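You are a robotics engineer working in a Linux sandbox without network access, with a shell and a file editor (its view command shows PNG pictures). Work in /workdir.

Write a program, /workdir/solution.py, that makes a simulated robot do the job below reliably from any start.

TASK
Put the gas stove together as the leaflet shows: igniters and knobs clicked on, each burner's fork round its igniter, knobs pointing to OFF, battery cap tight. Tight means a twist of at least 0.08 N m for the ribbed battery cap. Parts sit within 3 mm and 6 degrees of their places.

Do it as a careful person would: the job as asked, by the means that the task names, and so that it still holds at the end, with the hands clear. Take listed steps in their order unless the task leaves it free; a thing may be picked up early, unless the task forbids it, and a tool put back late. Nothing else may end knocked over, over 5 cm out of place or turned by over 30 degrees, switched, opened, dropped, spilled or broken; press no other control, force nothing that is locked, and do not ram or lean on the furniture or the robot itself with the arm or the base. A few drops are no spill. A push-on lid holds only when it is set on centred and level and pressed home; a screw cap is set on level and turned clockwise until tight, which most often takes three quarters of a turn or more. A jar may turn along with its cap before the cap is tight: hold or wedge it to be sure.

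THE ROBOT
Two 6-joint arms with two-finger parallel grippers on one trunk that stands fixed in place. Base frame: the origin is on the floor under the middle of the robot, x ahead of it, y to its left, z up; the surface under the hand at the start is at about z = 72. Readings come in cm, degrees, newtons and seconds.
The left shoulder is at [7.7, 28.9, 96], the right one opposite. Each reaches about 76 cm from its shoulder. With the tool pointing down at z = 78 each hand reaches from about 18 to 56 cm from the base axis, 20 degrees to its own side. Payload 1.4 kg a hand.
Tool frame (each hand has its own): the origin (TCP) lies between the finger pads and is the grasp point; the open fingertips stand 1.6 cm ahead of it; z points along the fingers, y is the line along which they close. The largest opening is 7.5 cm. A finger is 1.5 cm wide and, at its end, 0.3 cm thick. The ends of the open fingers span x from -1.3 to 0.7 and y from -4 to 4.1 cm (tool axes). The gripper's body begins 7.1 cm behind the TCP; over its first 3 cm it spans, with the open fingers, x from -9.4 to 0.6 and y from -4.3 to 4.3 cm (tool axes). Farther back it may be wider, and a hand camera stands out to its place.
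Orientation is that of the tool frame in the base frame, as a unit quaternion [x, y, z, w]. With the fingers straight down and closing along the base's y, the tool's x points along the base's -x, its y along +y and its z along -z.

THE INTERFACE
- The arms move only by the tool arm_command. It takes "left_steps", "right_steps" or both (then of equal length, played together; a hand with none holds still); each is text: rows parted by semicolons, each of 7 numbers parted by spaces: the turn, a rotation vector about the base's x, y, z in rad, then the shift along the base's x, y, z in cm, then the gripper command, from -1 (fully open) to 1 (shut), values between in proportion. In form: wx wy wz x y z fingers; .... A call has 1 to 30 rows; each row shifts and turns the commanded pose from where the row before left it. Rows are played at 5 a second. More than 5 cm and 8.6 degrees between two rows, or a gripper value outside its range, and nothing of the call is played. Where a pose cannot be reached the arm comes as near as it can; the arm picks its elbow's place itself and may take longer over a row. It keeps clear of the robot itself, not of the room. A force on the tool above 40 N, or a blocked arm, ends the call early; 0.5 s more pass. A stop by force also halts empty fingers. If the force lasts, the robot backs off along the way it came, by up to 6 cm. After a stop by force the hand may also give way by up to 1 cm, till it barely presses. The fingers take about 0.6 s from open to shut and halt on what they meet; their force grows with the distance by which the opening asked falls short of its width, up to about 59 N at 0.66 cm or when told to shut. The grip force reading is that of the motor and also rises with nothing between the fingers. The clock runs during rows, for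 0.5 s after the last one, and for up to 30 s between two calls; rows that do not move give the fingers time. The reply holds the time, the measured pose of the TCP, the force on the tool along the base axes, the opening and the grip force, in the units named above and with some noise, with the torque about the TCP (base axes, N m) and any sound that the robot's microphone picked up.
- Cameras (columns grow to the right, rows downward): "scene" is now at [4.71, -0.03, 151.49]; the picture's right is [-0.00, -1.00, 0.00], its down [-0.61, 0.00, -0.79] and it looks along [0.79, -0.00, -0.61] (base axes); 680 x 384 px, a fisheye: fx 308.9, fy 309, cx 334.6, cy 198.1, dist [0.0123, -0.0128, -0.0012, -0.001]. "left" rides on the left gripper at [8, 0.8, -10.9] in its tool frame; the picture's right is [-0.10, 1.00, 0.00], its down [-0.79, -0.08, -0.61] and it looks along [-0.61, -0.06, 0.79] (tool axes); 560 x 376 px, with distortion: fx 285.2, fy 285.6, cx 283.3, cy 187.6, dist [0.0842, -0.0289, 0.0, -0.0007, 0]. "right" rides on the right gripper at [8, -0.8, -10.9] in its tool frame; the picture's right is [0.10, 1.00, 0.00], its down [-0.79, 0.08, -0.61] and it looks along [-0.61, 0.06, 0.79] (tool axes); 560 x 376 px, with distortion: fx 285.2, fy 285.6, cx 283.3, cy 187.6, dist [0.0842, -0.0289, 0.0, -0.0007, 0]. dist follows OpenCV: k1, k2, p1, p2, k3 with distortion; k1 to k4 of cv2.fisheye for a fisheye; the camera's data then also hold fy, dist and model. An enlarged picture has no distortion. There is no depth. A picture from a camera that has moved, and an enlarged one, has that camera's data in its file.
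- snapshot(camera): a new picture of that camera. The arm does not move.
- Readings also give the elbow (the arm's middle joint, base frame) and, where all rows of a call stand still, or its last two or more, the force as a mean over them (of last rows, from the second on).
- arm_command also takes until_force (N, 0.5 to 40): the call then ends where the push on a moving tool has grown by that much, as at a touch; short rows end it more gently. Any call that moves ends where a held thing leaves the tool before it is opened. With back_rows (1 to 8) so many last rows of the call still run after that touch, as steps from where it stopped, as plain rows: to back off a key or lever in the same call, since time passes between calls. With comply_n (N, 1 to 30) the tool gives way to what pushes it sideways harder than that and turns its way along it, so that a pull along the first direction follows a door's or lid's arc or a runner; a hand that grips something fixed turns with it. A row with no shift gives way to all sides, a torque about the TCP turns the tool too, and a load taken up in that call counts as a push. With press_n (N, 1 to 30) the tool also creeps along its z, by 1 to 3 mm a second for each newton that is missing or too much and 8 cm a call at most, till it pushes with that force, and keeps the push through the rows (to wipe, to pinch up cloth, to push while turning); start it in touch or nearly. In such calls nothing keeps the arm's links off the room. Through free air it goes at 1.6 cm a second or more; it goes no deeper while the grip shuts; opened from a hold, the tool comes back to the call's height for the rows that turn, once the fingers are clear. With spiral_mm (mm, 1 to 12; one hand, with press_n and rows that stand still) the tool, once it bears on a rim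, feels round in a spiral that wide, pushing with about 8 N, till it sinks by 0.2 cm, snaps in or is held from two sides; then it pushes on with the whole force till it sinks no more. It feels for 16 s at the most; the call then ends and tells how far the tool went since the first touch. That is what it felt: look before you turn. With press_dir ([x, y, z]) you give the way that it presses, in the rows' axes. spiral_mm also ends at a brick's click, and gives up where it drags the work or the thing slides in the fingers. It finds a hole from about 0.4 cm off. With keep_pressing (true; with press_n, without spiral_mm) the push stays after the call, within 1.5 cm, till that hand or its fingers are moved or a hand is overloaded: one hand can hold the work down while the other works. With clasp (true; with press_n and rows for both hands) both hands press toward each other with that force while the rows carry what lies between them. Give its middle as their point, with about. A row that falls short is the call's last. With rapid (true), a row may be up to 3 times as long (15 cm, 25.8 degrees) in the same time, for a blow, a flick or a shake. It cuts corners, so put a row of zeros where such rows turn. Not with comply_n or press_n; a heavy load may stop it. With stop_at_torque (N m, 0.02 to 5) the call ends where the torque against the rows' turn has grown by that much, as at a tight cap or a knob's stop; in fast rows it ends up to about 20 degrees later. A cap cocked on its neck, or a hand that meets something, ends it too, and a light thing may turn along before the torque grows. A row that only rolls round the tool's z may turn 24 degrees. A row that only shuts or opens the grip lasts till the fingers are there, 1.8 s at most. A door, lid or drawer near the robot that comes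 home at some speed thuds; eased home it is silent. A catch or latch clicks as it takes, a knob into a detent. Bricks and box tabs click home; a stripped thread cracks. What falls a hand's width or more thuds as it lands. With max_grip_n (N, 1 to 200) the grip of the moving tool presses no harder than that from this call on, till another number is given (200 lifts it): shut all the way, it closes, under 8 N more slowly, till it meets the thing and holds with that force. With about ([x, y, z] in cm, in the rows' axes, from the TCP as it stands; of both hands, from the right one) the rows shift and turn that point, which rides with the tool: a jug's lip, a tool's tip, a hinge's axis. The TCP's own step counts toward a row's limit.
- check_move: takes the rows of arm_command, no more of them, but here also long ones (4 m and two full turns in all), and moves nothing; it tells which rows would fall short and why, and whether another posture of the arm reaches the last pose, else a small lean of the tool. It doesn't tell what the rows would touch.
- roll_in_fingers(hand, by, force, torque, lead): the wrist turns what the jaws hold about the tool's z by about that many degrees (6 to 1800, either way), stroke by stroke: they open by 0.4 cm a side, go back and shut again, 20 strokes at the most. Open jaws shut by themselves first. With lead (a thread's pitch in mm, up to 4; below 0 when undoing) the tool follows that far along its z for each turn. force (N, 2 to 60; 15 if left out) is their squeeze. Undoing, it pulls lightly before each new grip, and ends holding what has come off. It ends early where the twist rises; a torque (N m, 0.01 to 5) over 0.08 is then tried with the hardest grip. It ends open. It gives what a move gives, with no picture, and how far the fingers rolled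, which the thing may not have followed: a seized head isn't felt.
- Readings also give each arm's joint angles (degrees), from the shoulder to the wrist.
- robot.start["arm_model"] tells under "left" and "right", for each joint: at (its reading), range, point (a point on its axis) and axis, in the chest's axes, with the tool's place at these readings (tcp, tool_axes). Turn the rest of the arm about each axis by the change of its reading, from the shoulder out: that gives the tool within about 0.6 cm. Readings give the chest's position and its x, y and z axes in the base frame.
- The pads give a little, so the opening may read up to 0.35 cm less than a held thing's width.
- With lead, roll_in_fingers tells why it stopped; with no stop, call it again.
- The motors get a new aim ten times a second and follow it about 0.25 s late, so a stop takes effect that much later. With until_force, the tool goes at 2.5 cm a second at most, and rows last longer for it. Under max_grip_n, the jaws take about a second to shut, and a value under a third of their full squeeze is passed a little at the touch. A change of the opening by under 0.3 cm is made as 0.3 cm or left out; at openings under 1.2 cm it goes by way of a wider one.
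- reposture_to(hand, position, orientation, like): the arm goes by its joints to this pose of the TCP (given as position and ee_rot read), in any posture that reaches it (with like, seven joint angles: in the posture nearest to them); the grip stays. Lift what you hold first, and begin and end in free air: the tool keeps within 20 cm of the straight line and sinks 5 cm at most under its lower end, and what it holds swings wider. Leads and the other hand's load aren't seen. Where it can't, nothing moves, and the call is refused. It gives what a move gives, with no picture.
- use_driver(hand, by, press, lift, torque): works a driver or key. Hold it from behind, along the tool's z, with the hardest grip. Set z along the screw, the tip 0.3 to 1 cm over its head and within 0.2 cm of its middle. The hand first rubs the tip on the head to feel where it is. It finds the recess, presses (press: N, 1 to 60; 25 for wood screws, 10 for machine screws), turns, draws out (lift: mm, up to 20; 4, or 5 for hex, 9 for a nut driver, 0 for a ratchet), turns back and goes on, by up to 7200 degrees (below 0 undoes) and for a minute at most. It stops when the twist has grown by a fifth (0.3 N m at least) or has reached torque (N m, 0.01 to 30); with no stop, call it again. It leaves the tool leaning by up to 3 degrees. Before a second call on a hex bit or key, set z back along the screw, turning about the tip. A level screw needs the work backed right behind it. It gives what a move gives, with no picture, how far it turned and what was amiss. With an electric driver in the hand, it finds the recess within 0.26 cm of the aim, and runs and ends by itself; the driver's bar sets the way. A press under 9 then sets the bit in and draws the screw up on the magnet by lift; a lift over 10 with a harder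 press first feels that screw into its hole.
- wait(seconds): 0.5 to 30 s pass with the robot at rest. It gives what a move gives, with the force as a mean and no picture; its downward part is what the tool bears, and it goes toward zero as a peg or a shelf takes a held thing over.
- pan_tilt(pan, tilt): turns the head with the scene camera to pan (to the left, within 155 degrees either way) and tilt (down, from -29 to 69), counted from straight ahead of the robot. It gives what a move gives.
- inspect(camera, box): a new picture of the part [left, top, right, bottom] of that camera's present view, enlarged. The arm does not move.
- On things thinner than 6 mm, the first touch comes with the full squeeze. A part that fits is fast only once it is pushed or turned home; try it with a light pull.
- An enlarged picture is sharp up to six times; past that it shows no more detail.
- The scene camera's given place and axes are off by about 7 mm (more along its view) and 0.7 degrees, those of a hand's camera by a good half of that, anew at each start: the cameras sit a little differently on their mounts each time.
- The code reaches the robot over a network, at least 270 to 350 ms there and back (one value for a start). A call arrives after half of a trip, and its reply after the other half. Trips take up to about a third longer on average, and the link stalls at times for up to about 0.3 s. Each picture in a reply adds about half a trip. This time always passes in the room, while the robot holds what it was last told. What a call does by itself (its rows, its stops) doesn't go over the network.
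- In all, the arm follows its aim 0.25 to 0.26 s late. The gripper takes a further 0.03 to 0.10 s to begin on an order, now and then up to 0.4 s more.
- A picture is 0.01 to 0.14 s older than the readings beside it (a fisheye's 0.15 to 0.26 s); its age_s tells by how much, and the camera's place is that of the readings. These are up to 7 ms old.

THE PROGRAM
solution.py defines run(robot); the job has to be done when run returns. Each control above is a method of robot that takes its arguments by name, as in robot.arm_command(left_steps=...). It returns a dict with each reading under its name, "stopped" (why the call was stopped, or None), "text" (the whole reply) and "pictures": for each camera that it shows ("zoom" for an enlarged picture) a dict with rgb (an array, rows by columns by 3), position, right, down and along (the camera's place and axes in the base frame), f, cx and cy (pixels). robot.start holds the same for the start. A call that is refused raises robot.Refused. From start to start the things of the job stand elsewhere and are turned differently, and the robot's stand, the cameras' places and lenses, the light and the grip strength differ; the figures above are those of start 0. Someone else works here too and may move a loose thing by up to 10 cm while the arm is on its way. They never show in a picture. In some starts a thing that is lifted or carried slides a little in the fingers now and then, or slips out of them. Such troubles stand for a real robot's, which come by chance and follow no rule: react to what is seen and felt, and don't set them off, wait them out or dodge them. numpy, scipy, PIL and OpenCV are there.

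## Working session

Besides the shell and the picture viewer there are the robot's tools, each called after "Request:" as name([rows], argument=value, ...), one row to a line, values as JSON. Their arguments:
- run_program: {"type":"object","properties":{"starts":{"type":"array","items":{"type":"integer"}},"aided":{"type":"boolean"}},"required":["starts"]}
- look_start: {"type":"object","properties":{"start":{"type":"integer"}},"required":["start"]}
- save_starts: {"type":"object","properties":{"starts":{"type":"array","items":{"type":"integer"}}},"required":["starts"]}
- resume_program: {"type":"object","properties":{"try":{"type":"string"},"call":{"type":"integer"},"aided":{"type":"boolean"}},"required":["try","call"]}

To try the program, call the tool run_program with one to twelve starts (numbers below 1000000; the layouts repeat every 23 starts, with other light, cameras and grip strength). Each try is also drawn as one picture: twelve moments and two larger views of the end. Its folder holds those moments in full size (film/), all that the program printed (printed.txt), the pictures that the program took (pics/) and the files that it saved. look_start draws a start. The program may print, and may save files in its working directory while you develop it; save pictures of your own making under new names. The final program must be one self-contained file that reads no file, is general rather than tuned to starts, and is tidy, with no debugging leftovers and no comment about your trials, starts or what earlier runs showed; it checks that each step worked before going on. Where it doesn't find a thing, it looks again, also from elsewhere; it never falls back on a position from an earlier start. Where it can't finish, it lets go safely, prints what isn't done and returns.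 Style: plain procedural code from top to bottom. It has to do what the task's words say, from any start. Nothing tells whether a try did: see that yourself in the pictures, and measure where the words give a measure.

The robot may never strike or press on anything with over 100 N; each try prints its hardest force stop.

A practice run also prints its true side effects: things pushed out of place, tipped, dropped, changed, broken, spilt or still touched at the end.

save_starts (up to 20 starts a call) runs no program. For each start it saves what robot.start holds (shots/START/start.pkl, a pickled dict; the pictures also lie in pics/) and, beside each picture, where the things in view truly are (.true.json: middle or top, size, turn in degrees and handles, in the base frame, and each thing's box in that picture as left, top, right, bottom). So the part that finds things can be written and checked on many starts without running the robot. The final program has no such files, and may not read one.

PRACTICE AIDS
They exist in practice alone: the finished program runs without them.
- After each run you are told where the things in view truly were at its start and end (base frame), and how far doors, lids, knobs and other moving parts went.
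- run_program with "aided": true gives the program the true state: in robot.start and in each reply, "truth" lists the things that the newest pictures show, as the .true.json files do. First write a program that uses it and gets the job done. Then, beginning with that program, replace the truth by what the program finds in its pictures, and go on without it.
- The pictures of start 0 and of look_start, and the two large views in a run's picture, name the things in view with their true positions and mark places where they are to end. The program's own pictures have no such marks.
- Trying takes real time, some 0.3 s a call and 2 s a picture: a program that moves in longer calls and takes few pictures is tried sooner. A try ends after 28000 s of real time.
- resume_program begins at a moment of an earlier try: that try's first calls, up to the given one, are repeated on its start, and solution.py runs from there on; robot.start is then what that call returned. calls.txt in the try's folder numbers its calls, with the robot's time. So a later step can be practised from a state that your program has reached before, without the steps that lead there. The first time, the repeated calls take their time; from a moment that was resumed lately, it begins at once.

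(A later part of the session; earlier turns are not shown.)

```bash
cd /workdir; wc -l src/*.py; ls dev runs | head -100
```

```text
   72 src/a_base.py
   88 src/b_shape.py
  162 src/c_parts.py
  141 src/d_vision.py
  158 src/e_find.py
  292 src/f_arm.py
  152 src/g_see.py
  150 src/h_plan.py
  291 src/i_handle.py
  100 src/z_run.py
 1606 total
dev:
ba.py
build.py
calls.py
crop.py
dry.py
e1.py
e2.py
e3.py
e4.py
e5.py
e6.py
e7.py
e8.py
ed.py
explib.py
fingfit.py
harness.py
keys.txt
kin.py
kin0.py
layouts.pkl
lib.py
log.sh
makers.py
mk.sh
mklay.py
mont.py
r1.py
r2.py
r3.py
r4.py
r5.py
show.py
src_022
src_023
src_024
stove_ba.py
t1.py
t10.py
t11.py
t12.py
t13.py
t14.py
t15.py
t16.py
t17.py
t18.py
t19.py
t2.py
t20.py
t21.py
t22.py
t23.py
t24.py
t25.py
t26.py
t27.py
t28.py
t3.py
t4.py
t5.py
t6.py
t7.py
t7b.py
t8.py
t9.py
vis0.py

runs:
002_start1
003_start0
004_start0
005_start0
006_start0
007_start0
008_start0
009_start0
009_start5
010_start0
011_start0
011_start1
011_start10
011_start2
011_start3
011_start4
011_start5
011_start6
011_start7
011_start8
012_start0
013_start0
014_start0
015_start0
016_start0
017_start0
018_start0
019_start0
020_start0
020_start1
```

```bash
cd /workdir; cat src/a_base.py src/b_shape.py src/c_parts.py
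```

```text
"""Assemble the gas stove in the order of its leaflet. Lengths are in cm and angles in degrees."""
import cv2
import numpy as np
from scipy.spatial.transform import Rotation

UP = np.array([0., 0., 1.])
TABLE = 72.
SIDE = {'left': 1, 'right': -1}


class Setback(Exception):
    """A step did not go as it should."""


# ---------------------------------------------------------------- frames

def turn(vector):
    return Rotation.from_rotvec(np.radians(vector)).as_matrix()


def turn_of(R):
    return np.degrees(Rotation.from_matrix(R).as_rotvec())


def frame(position=(0, 0, 0), R=np.eye(3)):
    T = np.eye(4)
    T[:3, :3], T[:3, 3] = R, position
    return T


def upright(position, yaw=0.):
    return frame(position, turn(UP * yaw))


def inverse(T):
    return frame(-T[:3, :3].T @ T[:3, 3], T[:3, :3].T)


def apply(T, points):
    return np.asarray(points, float) @ T[:3, :3].T + T[:3, 3]


def twist(x, pivot=np.zeros(3)):
    """The motion that turns by x[:3] about the pivot and shifts by x[3:]."""
    R = turn(x[:3])
    return frame(pivot - R @ pivot + x[3:], R)


def twist_of(T, pivot=np.zeros(3)):
    return np.r_[turn_of(T[:3, :3]), apply(T, pivot) - pivot]


def yaw_of(T):
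    return np.degrees(np.arctan2(T[1, 0], T[0, 0]))


def lean_of(T):
    return np.degrees(np.arccos(np.clip(T[2, 2], -1, 1)))


def wrap(angle, period=360):
    return (angle + period / 2) % period - period / 2


def length(vector):
    return np.linalg.norm(vector, axis=-1)


def spread(*deviations):
    return np.diag(np.square(np.array(deviations, float)))


# ---------------------------------------------------------------- shapes

GRAIN = .02


def raster(polygon):
    """A polygon as a bitmap, slightly shrunk so that its own edges never hide behind it."""
    polygon = np.array(polygon, float)
    corner = polygon.min(0) - .2
    cells = np.round((polygon - corner) / GRAIN).astype(np.int32)
    bitmap = np.zeros(cells.max(0)[::-1] + 10, np.uint8)
    cv2.fillPoly(bitmap, [cells], 1)
    return corner, cv2.erode(bitmap, np.ones((5, 5))) > 0


def make_shape(colour, radius, height, profile=None, plates=(), rings=(), walls=(), lines=(), period=0, axes=((0, 0),)):
    """profile: (r, z) polygon turned about each of the axes; plates: ((a, z) polygon, half thickness, yaw, offset).
    rings (x, y, r, z, side), walls (x, y, r, z0, z1) and lines (start, end, side) are the edges that pictures show.
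    A side of 1 or -1 keeps an edge only where it faces toward or away from the eye. Of a black shape
    only the outline shows, and its painted lines, whose side is None."""
    step = np.clip(radius / 14, .12, .5)
    points, tangents, sides = [], [], []
    for x, y, r, z, side in rings:
        a = np.linspace(0, 2 * np.pi, max(20, int(2 * np.pi * r / step)), endpoint=False)
        points.append(np.c_[x + r * np.cos(a), y + r * np.sin(a), z + 0 * a])
        tangents.append(np.c_[-np.sin(a), np.cos(a), 0 * a])
        sides += [side] * len(a)
    for start, end, side in lines:
        along = np.subtract(end, start)
        count = max(2, int(length(along) / step))
        points.append(start + np.outer((np.arange(count) + .5) / count, along))
        tangents.append(np.tile(along / length(along), (count, 1)))
        sides += [side] * count
    return dict(colour=colour, radius=radius, height=height, period=period, walls=walls, axes=axes,
                points=np.vstack(points), tangents=np.vstack(tangents),
                sides=np.array([side or 0 for side in sides]), painted=np.array([side is None for side in sides]),
                profile=profile and raster(profile),
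                plates=[(raster(polygon), half, turn(UP * yaw), offset) for polygon, half, yaw, offset in plates])


def lookup(bitmap, a, z):
    corner, cells = bitmap
    return cells[np.clip(((z - corner[1]) / GRAIN + .5).astype(int), 0, cells.shape[0] - 1),
                 np.clip(((a - corner[0]) / GRAIN + .5).astype(int), 0, cells.shape[1] - 1)]


def inside(shape, points):
    hit = (points[..., 2] > 0) & (points[..., 2] < shape['height']) & (length(points[..., :2]) < shape['radius'] + 2)
    near = points[hit]
    solid = np.zeros(len(near), bool)
    for axis in shape['axes'] if shape['profile'] else ():
        solid |= lookup(shape['profile'], length(near[:, :2] - axis), near[:, 2])
    for bitmap, half, R, offset in shape['plates']:
        local = near @ R
        solid |= (np.abs(local[:, 1] - offset) < half - .04) & lookup(bitmap, local[:, 0], local[:, 2])
    hit[hit] = solid
    return hit


def blocked(shape, points, eye, sense=1):
    """Whether the shape lies between the points and the eye (sense 1) or behind the points (sense -1)."""
    rays = eye - points
    rays *= sense / length(rays)[:, None]
    steps = np.r_[np.arange(.12, 2, .1), np.arange(2, 17, .25)]
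    return inside(shape, points[:, None] + steps[:, None] * rays[:, None]).any(1)


def edges(shape, eye):
    """Points and tangents of the edges that an eye sees, in the shape's frame."""
    away = (eye - shape['points'])[:, :2]
    facing = np.sum(np.cross(shape['tangents'], UP)[:, :2] * away, 1) / length(away)
    keep = (shape['sides'] == 0) | (shape['sides'] * facing > .15)
    points, tangents = [shape['points'][keep]], [shape['tangents'][keep]]
    for x, y, r, z0, z1 in shape['walls']:
        away = eye[:2] - (x, y)
        z = np.linspace(z0, z1, max(2, int((z1 - z0) / .12)) + 2)[1:-1]
        for sense in (1, -1):
            a = np.arctan2(away[1], away[0]) + sense * np.arccos(min(1, r / length(away)))
            points.append(np.c_[x + r * np.cos(a) + 0 * z, y + r * np.sin(a) + 0 * z, z])
            tangents.append(np.tile(UP, (len(z), 1)))
    points, tangents = np.vstack(points), np.vstack(tangents)
    seen = ~blocked(shape, points, eye)
    if shape['colour'] == 'black':
        painted = np.r_[shape['painted'][keep], np.zeros(len(points) - keep.sum(), bool)]
        seen &= painted | ~blocked(shape, points, eye, -1)
    return points[seen], tangents[seen]


def centred(*items):
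    return [(0, 0, *item) for item in items]


def box(a0, a1, z0, z1):
    return [(a0, z0), (a1, z0), (a1, z1), (a0, z1)]


def path(corners, side=0):
    return [(start, end, side) for start, end in zip(corners, corners[1:])]


def plate_edges(outline, half, yaw):
    lines = [line for y in (half, -half) for line in path([(a, y, z) for a, z in outline])]
    lines += [((a, -half, z), (a, half, z), 0) for a, z in outline[1:-1]]
    return [(turn(UP * yaw) @ start, turn(UP * yaw) @ end, side) for start, end, side in lines]


# The stove's frame: x to its right, y to its back, the origin on the table under its middle.
TOP, BURNER_X, BURNER_Y, PANEL_Y, FOOT = 6.2, 10., 3.72, -8.088, 5.55
IGNITER_Y = {-1: BURNER_Y - 3.76, 1: BURNER_Y - 3.165}


def stove_shape():
    rings = [(0, PANEL_Y, 1.035, TOP, 1), (0, PANEL_Y, 1.035, TOP + .74, -1)]
    walls = [(0, PANEL_Y, 1.035, TOP + .1, TOP + .64)]
    for side in (-1, 1):
        x, y = side * BURNER_X, BURNER_Y
        rings += [(x, y, 5.966, TOP, 0), (x, y, 5.966, 3.2, -1), (x, y, 1.613, 5.155, 0), (x, y, .955, 5.005, 0),
                  (x, IGNITER_Y[side], .807, 4.765, 0), (x, IGNITER_Y[side], .34, 4.665, 0),
                  (x, PANEL_Y, 1.455, TOP + .71, -1)]
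        walls.append((x, PANEL_Y, .3, TOP + .9, TOP + 1.6))
        for foot in [(x + a, y + b, .778) for a in (-FOOT, FOOT) for b in (-FOOT, FOOT)]:
            rings += [(*foot, TOP, 1), (*foot, TOP + .455, -1)]
            walls.append((*foot, TOP + .05, TOP + .4))
    rim = path([(20.39, -12, 6.1), (20.39, 12, 6.1)], -1) + path([(19, 13, 6.1), (-19, 13, 6.1)], -1)
    rim += path([(-20.39, 12, 6.1), (-20.39, -12, 6.1)], -1)
    well = [(0, 0), (9.2, 0), (9.2, TOP), (5.97, TOP), (5.97, 3.2), (1.61, 3.2), (1.61, 5.15), (1.1, 5.15), (1.1, 3), (0, 3)]
    return make_shape('light', 23, TOP, well, [(box(-20.4, 20.4, 0, TOP), 5, 0, -8)], rings, walls, rim, 360,
                      ((-BURNER_X, BURNER_Y), (BURNER_X, BURNER_Y)))


def head_shape(r):
    tip, fork = -1.36 - r, []
    for a, b in ((.625, 1.085), (-.625, -1.085)):
        fork += path([(a, .1 - r, 2.3), (a, tip, 2.3), (a, tip, 1.58), (b, tip, 1.58), (b, tip, 2.3), (b, .3 - r, 2.3)])
        fork += path([(a, tip, 2.3), (b, tip, 2.3)])
    profile = [(.93, 0), (1.5, 0), (1.5, 1.5), (r, 1.5), (r, 2.3), (r - .78, 2.3), (r - .78, 2.68), (r - .88, 2.8),
               (r - 1.165, 2.8), (r - 1.165, 2.3), (.93, 2.3)]
    rings = centred((r, 2.3, 0), (r, 1.5, 1), (1.5, 0, 1), (r - 1.165, 2.8, 0), (.93, 2.3, 0), (r - .78, 2.3, 1))
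    return make_shape('light', r, 2.8, profile, [(box(r - .3, -tip, 1.58, 2.3), .23, -90, y) for y in (.855, -.855)],
                      rings, centred((r, 1.5, 2.3), (1.5, 0, 1.5)), fork, 360)


def flame_ring_shape(r):
    return make_shape('brass', r, 1.3, box(r - .57, r, 0, 1.3), walls=centred((r, 0, 1.26)),
                      rings=centred((r - .04, 1.3, -1), (r, 1.26, 1), (r, 0, 1), (r - .56, 1.3, 1), (r - .57, 0, -1)))


def cap_shape(r):
    return make_shape('black', r, 1.5, [(0, 0), (r - .9, 0), (r - .9, .5), (r, .5), (r, 1.25), (0, 1.5)],
                      rings=centred((r, 1.25, 0), (r, .5, 0)), walls=centred((r, .5, 1.25)))


def knob_shape():
    fin = [(-1.59, .92), (-1.59, 2.6), (1.59, 2.6), (1.59, .92)]
    pointer = path([(.17, -1.5, 2.61), (.17, -.14, 2.61), (-.17, -.14, 2.61), (-.17, -1.5, 2.61)], None)
    pointer += [((x, -1.62, 1.2), (x, -1.62, 2.45), None) for x in (.17, -.17)]
    return make_shape('black', 1.785, 2.6, box(0, 1.785, 0, .92), [(box(-1.59, 1.59, .5, 2.6), .45, 90, 0)],
                      centred((1.785, 0, 0), (1.785, .92, 0)), centred((1.785, 0, .92)),
                      plate_edges(fin, .45, 90) + pointer, 360)


def support_shape():
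    prong = [(8.24, 2.38), (8.24, 4.9), (2.22, 4.9), (2.22, 4.07), (7.21, 4.07), (7.21, 2.38)]
    yaws = (45, 135, 225, 315)
    plates = [(outline, half, yaw, 0) for yaw in yaws for outline, half in ((prong, .284), (box(7.52, 8.18, 0, 2), .33))]
    return make_shape('black', 8.27, 4.9, box(7.37, 8.274, 1.75, 2.38), plates,
                      centred(*[(r, z, 0) for r in (7.37, 8.274) for z in (1.75, 2.38)]),
                      [(x, y, .39, .3, 1.75) for x in (-FOOT, FOOT) for y in (-FOOT, FOOT)],
                      [line for yaw in yaws for line in plate_edges(prong, .284, yaw)], 90)


def fingers_shape(opening):
    outline = [(-4.32, .167, -2.54), (-.84, 0, 1.48), (.47, 0, 1.56), (.47, .29, 1.56), (.47, .77, -1.1), (.47, 1.59, -3.04)]
    return make_shape('light', 1, 0, lines=[line for side in (1, -1) for line in
                                            path([(x, side * (opening / 2 + y), z) for x, y, z in outline])])


RACK_CORNERS = [(-12, -2), (12, -2), (12, 2), (-12, 2), (-12, -2)]
SHAPES = {
    'stove': stove_shape(),
    'rack': make_shape('brass', 11, 2, plates=[(box(-12, 12, 0, 2), 2, 0, 0)], period=180,
                       lines=path([(*c, 1.97) for c in RACK_CORNERS]) + path([(*c, 0) for c in RACK_CORNERS], 1)),
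    'igniter': make_shape('light', .5, 4.8, [(0, 0), (.3, 0), (.3, 1.03), (.5, 1.03), (.5, 3.9), (.3, 4.3), (.1, 4.3),
                                             (.1, 4.8), (0, 4.8)],
                          rings=centred((.17, .03, 1), (.518, 1.03, 1), (.3, 4.345, 0), (.1, 4.83, -1)),
                          walls=centred((.3, .25, 1.03), (.518, 1.03, 3.9), (.1, 4.4, 4.8))),
    'mixer tube': make_shape('brass', .9, 4, box(.66, .9, 0, 4), walls=centred((.9, .1, 3.9)),
                             rings=centred((.88, 3.97, -1), (.66, 4, 0), (.9, .1, 1))),
    'battery': make_shape('brass', .7, 5, box(0, .7, 0, 4.85), walls=centred((.7, 0, 4.85)),
                          rings=centred((.7, 4.85, 0), (.7, 3.2, 1), (.7, 0, 1))),
    'drip ring': make_shape('light', 6.8, 1.8, [(4.58, 0), (5.9, 0), (5.9, 1.1), (6.8, 1.1), (6.8, 1.8), (6.48, 1.8), (4.58, .3)],
                            rings=centred((4.58, 0, -1), (4.58, .29, 0), (5.68, 1.15, -1), (6.79, 1.8, 0), (6.79, 1.09, 1))),
    'large burner head': head_shape(2.893), 'small burner head': head_shape(2.293),
    'large flame ring': flame_ring_shape(2.846), 'small flame ring': flame_ring_shape(2.246),
    'large burner cap': cap_shape(2.925), 'small burner cap': cap_shape(2.325),
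    'bezel': make_shape('light', 2.3, .8, [(1.51, 0), (2.28, 0), (2.28, .72), (2.2, .8), (1.59, .8), (1.51, .72)],
                        rings=centred((2.2, .8, 0), (2.28, .72, 1), (2.28, 0, 1), (1.59, .8, 0), (1.51, .72, -1), (1.51, 0, -1))),
    'knob': knob_shape(),
    'battery cap': make_shape('black', 1.5, 2.6, [(0, 0), (1.5, 0), (1.5, 2.14), (1.31, 2.6), (0, 2.6)],
                              rings=centred((1.5, 0, 0), (1.5, 2.14, 0), (1.31, 2.6, 0)), walls=centred((1.5, 0, 2.14))),
    'pan support': support_shape(),
}
ON_TABLE = ['rack', 'battery cap', *2 * ['drip ring', 'bezel', 'knob', 'pan support'],
            *[size + part for size in ('large ', 'small ') for part in ('burner head', 'flame ring', 'burner cap')]]
IN_RACK = [('mixer tube', (-10, 0, .6)), ('igniter', (-5, 0, 1)), ('battery', (0, 0, .6)), ('igniter', (5, 0, 1)),
           ('mixer tube', (10, 0, .6))]
# Convex pieces of a finger: x, z, and how far its inner and outer faces lie from the jaw's plane.
FINGER_PIECES = [[(-.86, 1.5, 0, .32), (.48, 1.58, 0, .32), (.48, -1.1, 0, .8), (-4.4, -2.5, .1, 1.9), (.48, -3, 0, 1.65)],
                 [(-4.4, -2.5, .1, 1.9), (.48, -3, 0, 1.65), (-9.9, -4, 0, 2.9), (-9.9, -8, 0, 2.9), (.6, -8, 0, 2.6)],
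                 [(x, z, -4, .6) for x in (-9.4, .6) for z in (-6.3, -9)]]


def handling(width, tip, rims=(), hover=1., weight=.3, grip=25, push=0, aim=.07, stop=0., steep=60, play=2.2, rests=False):
    """How a part is handled. tip: the fingertips' height over its bottom; rims: how high over its seat it meets a rim,
    and how low it must then get; hover: how high it must be to clear what it goes over; push: the force for a click;
    aim: the miss allowed; stop: how high over its seat it is let go; steep: the tool's greatest tilt;
    play: how much wider the fingers open; rests: whether the fingertips come to rest on something before they shut."""
    return dict(width=width, tip=tip, rims=rims, hover=hover, weight=weight, grip=grip, push=push, aim=aim, stop=stop,
                steep=steep, play=play, rests=rests or not tip)


HANDLING = {
    'igniter': handling(1., 1.9, [(.97, .55)], 3., .05, 45, 16, .05),
    'mixer tube': handling(1.8, 2.3, [(1.95, 1.5)], 3.8, .15),
    'drip ring': handling(.8, .5, [(1.1, .9)], 4.8, 1.8, 200, aim=.1, stop=.6, steep=0, play=1.1),
    'large burner head': handling(5.79, 0, [(2.05, 1.6)], 3.9, .8),
    'small burner head': handling(4.59, 0, [(2.05, 1.6)], 3.9, .5),
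    'large flame ring': handling(5.69, 0, [(.5, .25)], 2.4, .7),
    'small flame ring': handling(4.49, 0, [(.5, .25)], 2.4, .5),
    'large burner cap': handling(5.85, 0, [(.5, .75)], 2.4, .7, stop=.3),
    'small burner cap': handling(4.65, 0, [(.5, .75)], 2.4, .5, stop=.3),
    'bezel': handling(4.56, 0, [(.71, .35)], 2.9, .1),
    'battery': handling(1.4, 3.4, [(3.75, 3.3)], 5.6, .25, stop=.7),
    'knob': handling(1., 1.13, [(.8, .46)], 2.7, .15, 45, 16, steep=30, play=1.4, rests=True),
    'battery cap': handling(3., 1., [(2., 1.6), (.65, .95)], 3.8, .1, 15, stop=.65, steep=35),
    'pan support': handling(.57, 3.8, [(.45, .23)], 3., 4.4, 200, aim=.1),
}
# How parts are gripped that are only brought nearer.
FETCHING = {kind: part for kind, part in HANDLING.items() if not part['tip'] or kind == 'pan support'}
FETCHING.update({'knob': handling(3.57, 0, weight=.15, play=1.6), 'battery cap': handling(3., 1.4, weight=.1, grip=15)})


def seat_of(kind, side):
    """Where a part belongs in the stove's frame, on its left (side -1) or right (side 1)."""
    x = side * BURNER_X
    places = {'igniter': (x, IGNITER_Y.get(side), 3.8), 'tube': (x, BURNER_Y, 3.2), 'drip ring': (x, BURNER_Y, 5.1),
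              'head': (x, BURNER_Y, 5.16), 'flame ring': (x, BURNER_Y, 7.46), 'burner cap': (x, BURNER_Y, 8.26),
              'bezel': (x, PANEL_Y, TOP), 'knob': (x, PANEL_Y, 7.1), 'battery': (0, PANEL_Y, 3.19),
              'battery cap': (0, PANEL_Y, TOP), 'support': (x, BURNER_Y, TOP)}
    return next(frame(place) for name, place in places.items() if kind.endswith(name))
```

```bash
cd /workdir; cat src/d_vision.py src/e_find.py
```

```text
# ---------------------------------------------------------------- pictures

def read_picture(data):
    R = Rotation.from_matrix(np.column_stack([data['right'], data['down'], data['along']])).as_matrix()
    rgb = np.asarray(data['rgb'], np.float32)
    return dict(pose=frame(data['position'], R), focus=np.array([data['f'], data.get('fy', data['f'])]),
                middle=np.array([data['cx'], data['cy']]), dist=data.get('dist'), model=data.get('model'),
                rgb=cv2.GaussianBlur(rgb, (0, 0), .8), size=np.array(rgb.shape[1::-1]),
                raw=np.asarray(data['rgb'], np.uint8),  # dev
                hidden=np.zeros(rgb.shape[:2], np.uint8))


def lens(picture, points):
    """Pixels of points given in the camera's frame."""
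    xy = points[..., :2] / np.maximum(points[..., 2:], 1e-2)
    r2, k = np.sum(xy * xy, -1, keepdims=True), picture['dist']
    if picture['model'] == 'fisheye':
        r = np.sqrt(r2) + 1e-9
        t2 = np.arctan(r) ** 2
        xy = xy * np.sqrt(t2) * (1 + t2 * (k[0] + t2 * (k[1] + t2 * (k[2] + t2 * k[3])))) / r
    elif picture['model'] == 'radial':
        r2, p = np.minimum(r2, 2.2), np.array([k[3], k[2]])
        xy = xy * (1 + r2 * (k[0] + r2 * (k[1] + r2 * k[4])) + 2 * np.clip(xy @ p, -.01, .01)[..., None]) + r2 * p
    return xy * picture['focus'] + picture['middle']


def project(picture, points):
    return lens(picture, apply(inverse(picture['pose']), points))


def in_view(picture, pixels):
    cell = np.clip(pixels + .5, 0, picture['size'] - 1).astype(int)
    within = ((pixels > 3) & (pixels < picture['size'] - 4)).all(-1)
    return within & (picture['hidden'][cell[..., 1], cell[..., 0]] == 0)


def normals(picture, points, tangents):
    pixels = project(picture, points)
    along = project(picture, points + .01 * tangents) - pixels
    return pixels, along[:, ::-1] * (-1, 1) / (length(along)[:, None] + 1e-12)


def direction_of(across):
    return np.round(np.arctan2(across[:, 1], across[:, 0]) / (np.pi / 8)).astype(int) % 8


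def edge_maps(picture, blur):
    """How strongly each pixel lies on an edge, for eight directions of the edge's normal."""
    if 'edges' not in picture:
        gx, gy = (cv2.Sobel(picture['rgb'], cv2.CV_32F, *order) / 8 for order in ((1, 0), (0, 1)))
        xx, xy, yy = (gx * gx).sum(2), (gx * gy).sum(2), (gy * gy).sum(2)
        strength, angle = np.sqrt(xx + yy), np.arctan2(2 * xy, xx - yy) / 2
        strength = strength / (strength + 10)
        picture['edges'] = [np.where(picture['hidden'], .06, strength * np.cos(angle - k * np.pi / 8) ** 8)
                            .astype(np.float32) for k in range(8)]
    grow = np.ones((2 * int(blur / 2 + .5) + 1,) * 2)
    return np.array([cv2.GaussianBlur(cv2.dilate(layer, grow), (0, 0), blur * .7) for layer in picture['edges']])


def find_edges(picture, pixels, across, reach):
    """Along each normal, the offset of the best edge within reach, and whether there is one."""
    offsets = np.arange(-reach - 1, reach + 1.01, .5)
    line = (pixels[:, None] + offsets[:, None] * across[:, None]).astype(np.float32)
    colours = cv2.remap(picture['rgb'], line[..., 0], line[..., 1], cv2.INTER_CUBIC, borderMode=cv2.BORDER_REPLICATE)
    slope = length(colours[:, 2:] - colours[:, :-2])
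    before, here, after = slope[:, :-2], slope[:, 1:-1], slope[:, 2:]
    offsets = offsets[2:-2]
    merit = np.where((here > before) & (here >= after), here * np.exp(-.5 * (offsets / (.6 * reach)) ** 2), 0)
    best = np.arange(len(pixels)), merit.argmax(1)
    fine = .25 * (before - after)[best] / np.minimum((before - 2 * here + after)[best], -1e-6)
    return offsets[best[1]] + np.clip(fine, -.5, .5), (merit[best] > 2.5) & in_view(picture, pixels)


def visible_edges(picture, shape, T, others):
    eye = picture['pose'][:3, 3]
    points, tangents = edges(shape, apply(inverse(T), eye))
    points, tangents = apply(T, points), tangents @ T[:3, :3].T
    seen = apply(inverse(picture['pose']), points)[:, 2] > 3
    for other, place in others:
        seen &= ~blocked(other, apply(inverse(place), points), apply(inverse(place), eye))
    return points[seen], tangents[seen]


def search_pose(picture, points, tangents, doubt, pivot):
    """The motion, drawn from the doubt and narrowed in rounds, that best lays the points on the picture's edges."""
    random = np.random.default_rng(0)
    pixels, across = normals(picture, points, tangents)
    keep = np.flatnonzero((np.abs(pixels - picture['size'] / 2) < picture['size'] * .6).all(1))
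    if len(keep) < 12:
        return np.zeros(6)
    keep = random.permutation(keep)[:220]
    layer = direction_of(across[keep])
    root, weight, view = np.linalg.cholesky(doubt).T, np.linalg.inv(doubt), inverse(picture['pose'])
    tries, blur, scale = random.normal(size=(2000, 6)) @ root * 1.2, None, .4
    tries[0] = 0
    while True:
        moved = (points[keep] - pivot) @ turn(tries[:, :3]).transpose(0, 2, 1) + (pivot + tries[:, None, 3:])
        where = lens(picture, apply(view, moved))
        blur = np.clip(np.median(length(where - pixels[keep])) / 5, 2.5, 12) if blur is None else blur * .6
        cell = np.clip(where + .5, 0, picture['size'] - 1).astype(int)
        score = edge_maps(picture, blur)[layer, cell[..., 1], cell[..., 0]]
        score = np.where((np.abs(cell - where) < 1).all(-1), score, .06).mean(1)
        best = tries[np.argsort(.002 * np.sum(tries @ weight * tries, 1) - score)[:20]]
        if blur < 1.6:
            return best[0]
        tries = np.vstack([best, np.repeat(best, 45, 0) + random.normal(size=(900, 6)) @ root * scale])
        scale *= .5


def fit_pose(picture, shape, T, doubt, others=(), pivot=None, search=True):
    """Fit a shape's pose to the picture, from T with the given covariance of twists about the pivot.
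    Gives the pose, the share of its edges that the picture confirms, and the doubt that is left."""
    pivot = apply(T, UP * shape['height'] / 2) if pivot is None else pivot
    x, start = np.zeros(6), T
    if search:
        x = search_pose(picture, *visible_edges(picture, shape, T, others), doubt, pivot)
    zoom = np.clip(picture['focus'][0] / 600, 1, 1.6)
    # Blur and shading shift an outline slightly, so its size tells the distance only roughly.
    depth = np.r_[0, 0, 0, pivot - picture['pose'][:3, 3]] * .025 / max(shape['radius'], shape['height'] / 2)
    for reach in np.array([5, 3.5, 2.5, 2.5]) * zoom:
        T = twist(x, pivot) @ start
        if reach > 3 * zoom:
            points, tangents = visible_edges(picture, shape, T, others)
            points, tangents = apply(start @ inverse(T), points), tangents @ T[:3, :3] @ start[:3, :3].T
        if len(points) < 12:
            return start, 0., doubt
        pixels, across = normals(picture, apply(twist(x, pivot), points), tangents @ turn(x[:3]).T)
        offsets, found = find_edges(picture, pixels, across, reach)
        goal = pixels + offsets[:, None] * across
        for _ in range(3):
            misses = [np.sum((project(picture, apply(twist(x + dx, pivot), points)) - goal) * across, 1)[found]
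                      for dx in np.vstack([np.zeros(6), 1e-3 * np.eye(6)])]
            slopes = (np.array(misses[1:]) - misses[0]) / 1e-3
            trust = 1 / (1 + (misses[0] / (.25 * reach)) ** 2) / zoom ** 2
            information = slopes * trust @ slopes.T
            evidence = information @ x - slopes @ (trust * misses[0])
            x = np.linalg.solve(information + np.linalg.inv(doubt + np.outer(depth, depth)), evidence)
    share = np.sum(np.abs(misses[0]) < .8 * zoom) / max(in_view(picture, pixels).sum(), 25)
    x = doubt @ np.linalg.solve(doubt + np.outer(depth, depth), x)
    information = np.linalg.solve(np.eye(6) + information @ np.outer(depth, depth), information)
    return twist(x, pivot) @ start, share, np.linalg.inv(information + np.linalg.inv(doubt))
# ---------------------------------------------------------------- finding things

def colours(picture):
    """Masks of the table, and of light, black and brass things, judged against the table's own colour."""
    if 'colours' not in picture:
        rgb = picture['rgb'] + 2
        green = (rgb[..., 1] > 1.1 * rgb[..., 0]) & (rgb[..., 1] > 1.05 * rgb[..., 2])
        red, light, blue = np.log(rgb / np.median(rgb[green] if green.any() else rgb[0], 0)).transpose(2, 0, 1)
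        black, tinted = light < -.8, red - light > .11
        brass = tinted & (blue - red < -.55)
        picture['colours'] = dict(table=~black & ~tinted, black=black & ~brass, brass=brass, light=tinted & ~black & ~brass)
    return picture['colours']


def share_of(picture, colour, points):
    """The share of the points that show a colour; a point out of sight counts as a third."""
    pixels = project(picture, points)
    cell = np.clip(pixels + .5, 0, picture['size'] - 1).astype(int)
    return np.where(in_view(picture, pixels), colours(picture)[colour][cell[..., 1], cell[..., 0]], .33).mean(-1)


def samples(shape):
    """Points that show a shape's colour from above, and points in the air around it."""
    if 'body' not in shape:
        reach = shape['radius'] + 1.4
        points = np.random.default_rng(0).uniform((-reach, -reach, 0), (reach, reach, shape['height']), (60000, 3))
        solid = inside(shape, points)
        upper = ~inside(shape, points + UP * .2) & (points[:, 2] > .4 * shape['height'])
        shape['body'] = points[solid & (upper | (shape['colour'] == 'black'))][:70]
        beside = [inside(shape, points + .7 * np.array([np.cos(a), np.sin(a), 0])) for a in np.arange(8) * np.pi / 4]
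        shape['air'] = points[~solid & np.any(beside, 0)][:200]
    return shape['body'], shape['air']


def likeness(picture, kind, places, yaw):
    """From -1 to 1, how well the colours at these nearby places match a thing of this kind."""
    shape, R = SHAPES[kind], turn(UP * yaw)
    body, air = samples(shape)
    eye = (picture['pose'][:3, 3] - places.mean(0)) @ R
    air = air[~blocked(shape, air, eye) & ~blocked(shape, air, eye, -1)]
    return (share_of(picture, shape['colour'], places[:, None] + body @ R.T)
            + share_of(picture, 'table', places[:, None] + air @ R.T) - 1)


def table_grid(middle, reach, step):
    x, y = np.meshgrid(np.arange(-reach, reach, step), np.arange(-reach, reach, step))
    return np.c_[middle[0] + x.ravel(), middle[1] + y.ravel(), np.full(x.size, TABLE)]


def hide(picture, points, margin):
    """Leave out the part of a picture that lies within these points' outline."""
    points = apply(inverse(picture['pose']), points)
    if (points[:, 2] > 1).sum() > 2:
        hull = cv2.convexHull(np.clip(lens(picture, points[points[:, 2] > 1]), -9000, 9000).astype(np.int32))
        cv2.fillPoly(picture['hidden'], [hull], 1)
        cv2.polylines(picture['hidden'], [hull], True, 1, 2 * margin)
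        picture.pop('edges', None)


def pointer_contrast(picture, T):
    """How much brighter a knob's fin is on the side where its pointer should be."""
    line = np.array([(0, y, 2.6) for y in (-1.3, -.9, -.5, .5, .9, 1.3)])
    cell = np.clip(project(picture, apply(T, line)) + .5, 0, picture['size'] - 1).astype(int)
    brightness = picture['rgb'][cell[:, 1], cell[:, 0], 1]
    return np.log((brightness[:3].mean() + 5) / (brightness[3:].mean() + 5))


def find_fork(picture, kind, T):
    """A burner head's pose, turned so that its fork lies on the picture's edges and on a light colour."""
    along, maps = -SHAPES[kind]['radius'] - np.linspace(.15, 1.3, 6), edge_maps(picture, 1.5)
    prongs, gaps, sides = ([(x, y, 2.3) for x in across for y in along]
                           for across in ((-.85, .85), (-1.6, 0, 1.6), (-1.08, -.62, .62, 1.08)))
    poses, merits = [T @ upright((0, 0, 0), yaw) for yaw in range(0, 360, 3)], []
    for pose in poses:
        pixels, across = normals(picture, apply(pose, sides), pose[:3, 1])
        cell = np.clip(pixels + .5, 0, picture['size'] - 1).astype(int)
        light = share_of(picture, 'light', apply(pose, prongs)) - share_of(picture, 'light', apply(pose, gaps)) / 2
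        merits.append(maps[direction_of(across), cell[:, 1], cell[:, 0]].mean() + light / 2)
    return poses[np.argmax(merits)]


def fit_thing(picture, kind, T, doubt, others=()):
    """As fit_pose, for a loose thing whose fork or pointer may lie another way than T has it."""
    fit = fit_pose(picture, SHAPES[kind], T, doubt, others)
    if kind.endswith('head'):
        turned = find_fork(picture, kind, fit[0])
        if abs(wrap(yaw_of(turned) - yaw_of(fit[0]))) > 5:
            return fit_pose(picture, SHAPES[kind], upright((*turned[:2, 3], T[2, 3]), yaw_of(turned)), doubt / 4, others)
    if kind == 'knob':
        turned = fit_pose(picture, SHAPES[kind], T @ upright((0, 0, 0), 180), doubt, others)
        return max(fit, turned, key=lambda fit: fit[1] + np.clip(pointer_contrast(picture, fit[0]) - 1.2, -1, .1))
    return fit


def refine(picture, kind, place, yaw):
    """The merit and the pose of a thing that stands near a place."""
    T, share, _ = fit_thing(picture, kind, upright(place, yaw), spread(.2, .2, 15, .4, .4, .1))
    pointer = np.clip(pointer_contrast(picture, T) - 1.2, -1, .1) if kind == 'knob' else 0
    return share + likeness(picture, kind, T[None, :3, 3], yaw_of(T))[0] + pointer, T


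def sightings(picture, kind, grid, count):
    """Likely poses of things of a kind on the table, each with its merit."""
    shape, found = SHAPES[kind], []
    step = {'rack': 6, 'pan support': 15}.get(kind, 30)
    for yaw in np.arange(0, 180 if kind == 'knob' else shape['period'] or 1, step):
        body, air = (points @ turn(UP * yaw).T for points in samples(shape))
        places = grid[share_of(picture, shape['colour'], grid[:, None] + body[:3]) > .3]
        places = places[share_of(picture, shape['colour'], places[:, None] + body[:12]) > .5]
        places = places[share_of(picture, 'table', places[:, None] + air[:16]) > .2]
        cells = np.round(places[:, :2] / (.14 * (picture['pose'][2, 3] - TABLE))) @ (1, 1000)
        for cell in np.unique(cells):
            near = places[cells == cell]
            found += [(merit, place, yaw) for merit, place in zip(likeness(picture, kind, near, yaw), near) if merit > .4]
    chosen = []
    for merit, place, yaw in sorted(found, key=lambda item: -item[0]):
        if len(chosen) < count and all(length(place - other[:3, 3]) > shape['radius'] + 1.5 for _, other in chosen):
            chosen.append(refine(picture, kind, place, yaw))
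    return chosen


def find_things(pictures, wanted, grid):
    """Poses of the wanted kinds (a list, with repeats) among the grid's places. Big things are found first
    and then left out of the pictures, so that no piece of them passes for a small thing."""
    things, wanted = [], list(wanted)
    for least, most in ((4, 99), (2, 4), (0, 2)):
        kinds = {kind for kind in wanted if least < SHAPES[kind]['radius'] <= most}
        found = []
        for picture in pictures:
            places = grid[in_view(picture, project(picture, grid))]
            found += [(merit, kind, T) for kind in kinds
                      for merit, T in sightings(picture, kind, places, wanted.count(kind) + 1 + (most < 5))]
        for merit, kind, T in sorted(found, key=lambda item: -item[0]):
            free = all(length(T[:3, 3] - thing['pose'][:3, 3]) > 2.5 for thing in things)
            note('sighting', kind, merit, T[:3, 3], yaw_of(T), free and kind in wanted, level=2)  # dev
            if merit > 1.1 and kind in wanted and free:
                wanted.remove(kind)
                things.append(dict(kind=kind, pose=T))
                for picture in pictures:
                    hide(picture, apply(T, SHAPES[kind]['points']), 1)
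    return things


def find_stove(picture):
    """The stove's rough pose: a light top with two dark wells, and free table in front and at the sides."""
    top = [(x, y, TOP) for x in (-18.5, 0, 18.5) for y in (-11.5, -4, 3.7, 11.5)] + [(x, -4, TOP) for x in (-10, 10)]
    floor = [(x + a, BURNER_Y + b, 3.2) for x in (-10, 10) for a, b in ((-3, 1), (3, 1), (-2, 3.5), (2, 3.5))]
    around = [(x, y, TOP) for x in (-22.5, 22.5) for y in (-8, 0, 10)] + [(x, -14.5, 0) for x in (-18, -14, 14, 18)]
    grid, best = table_grid((50, 0), 80, 1.), (.5, None)
    grid = grid[share_of(picture, 'light', grid[:, None] + np.array(top)[5:7]) > .4]
    for yaw in range(-150, -29, 5):
        merit = sum(share_of(picture, colour, grid[:, None] + np.array(points) @ turn(UP * yaw).T)
                    for colour, points in (('light', top), ('black', floor), ('table', around))) / 3
        if len(grid) and merit.max() > best[0]:
            best = merit.max(), upright(grid[merit > merit.max() - .01].mean(0), yaw)
    return best[1]
```

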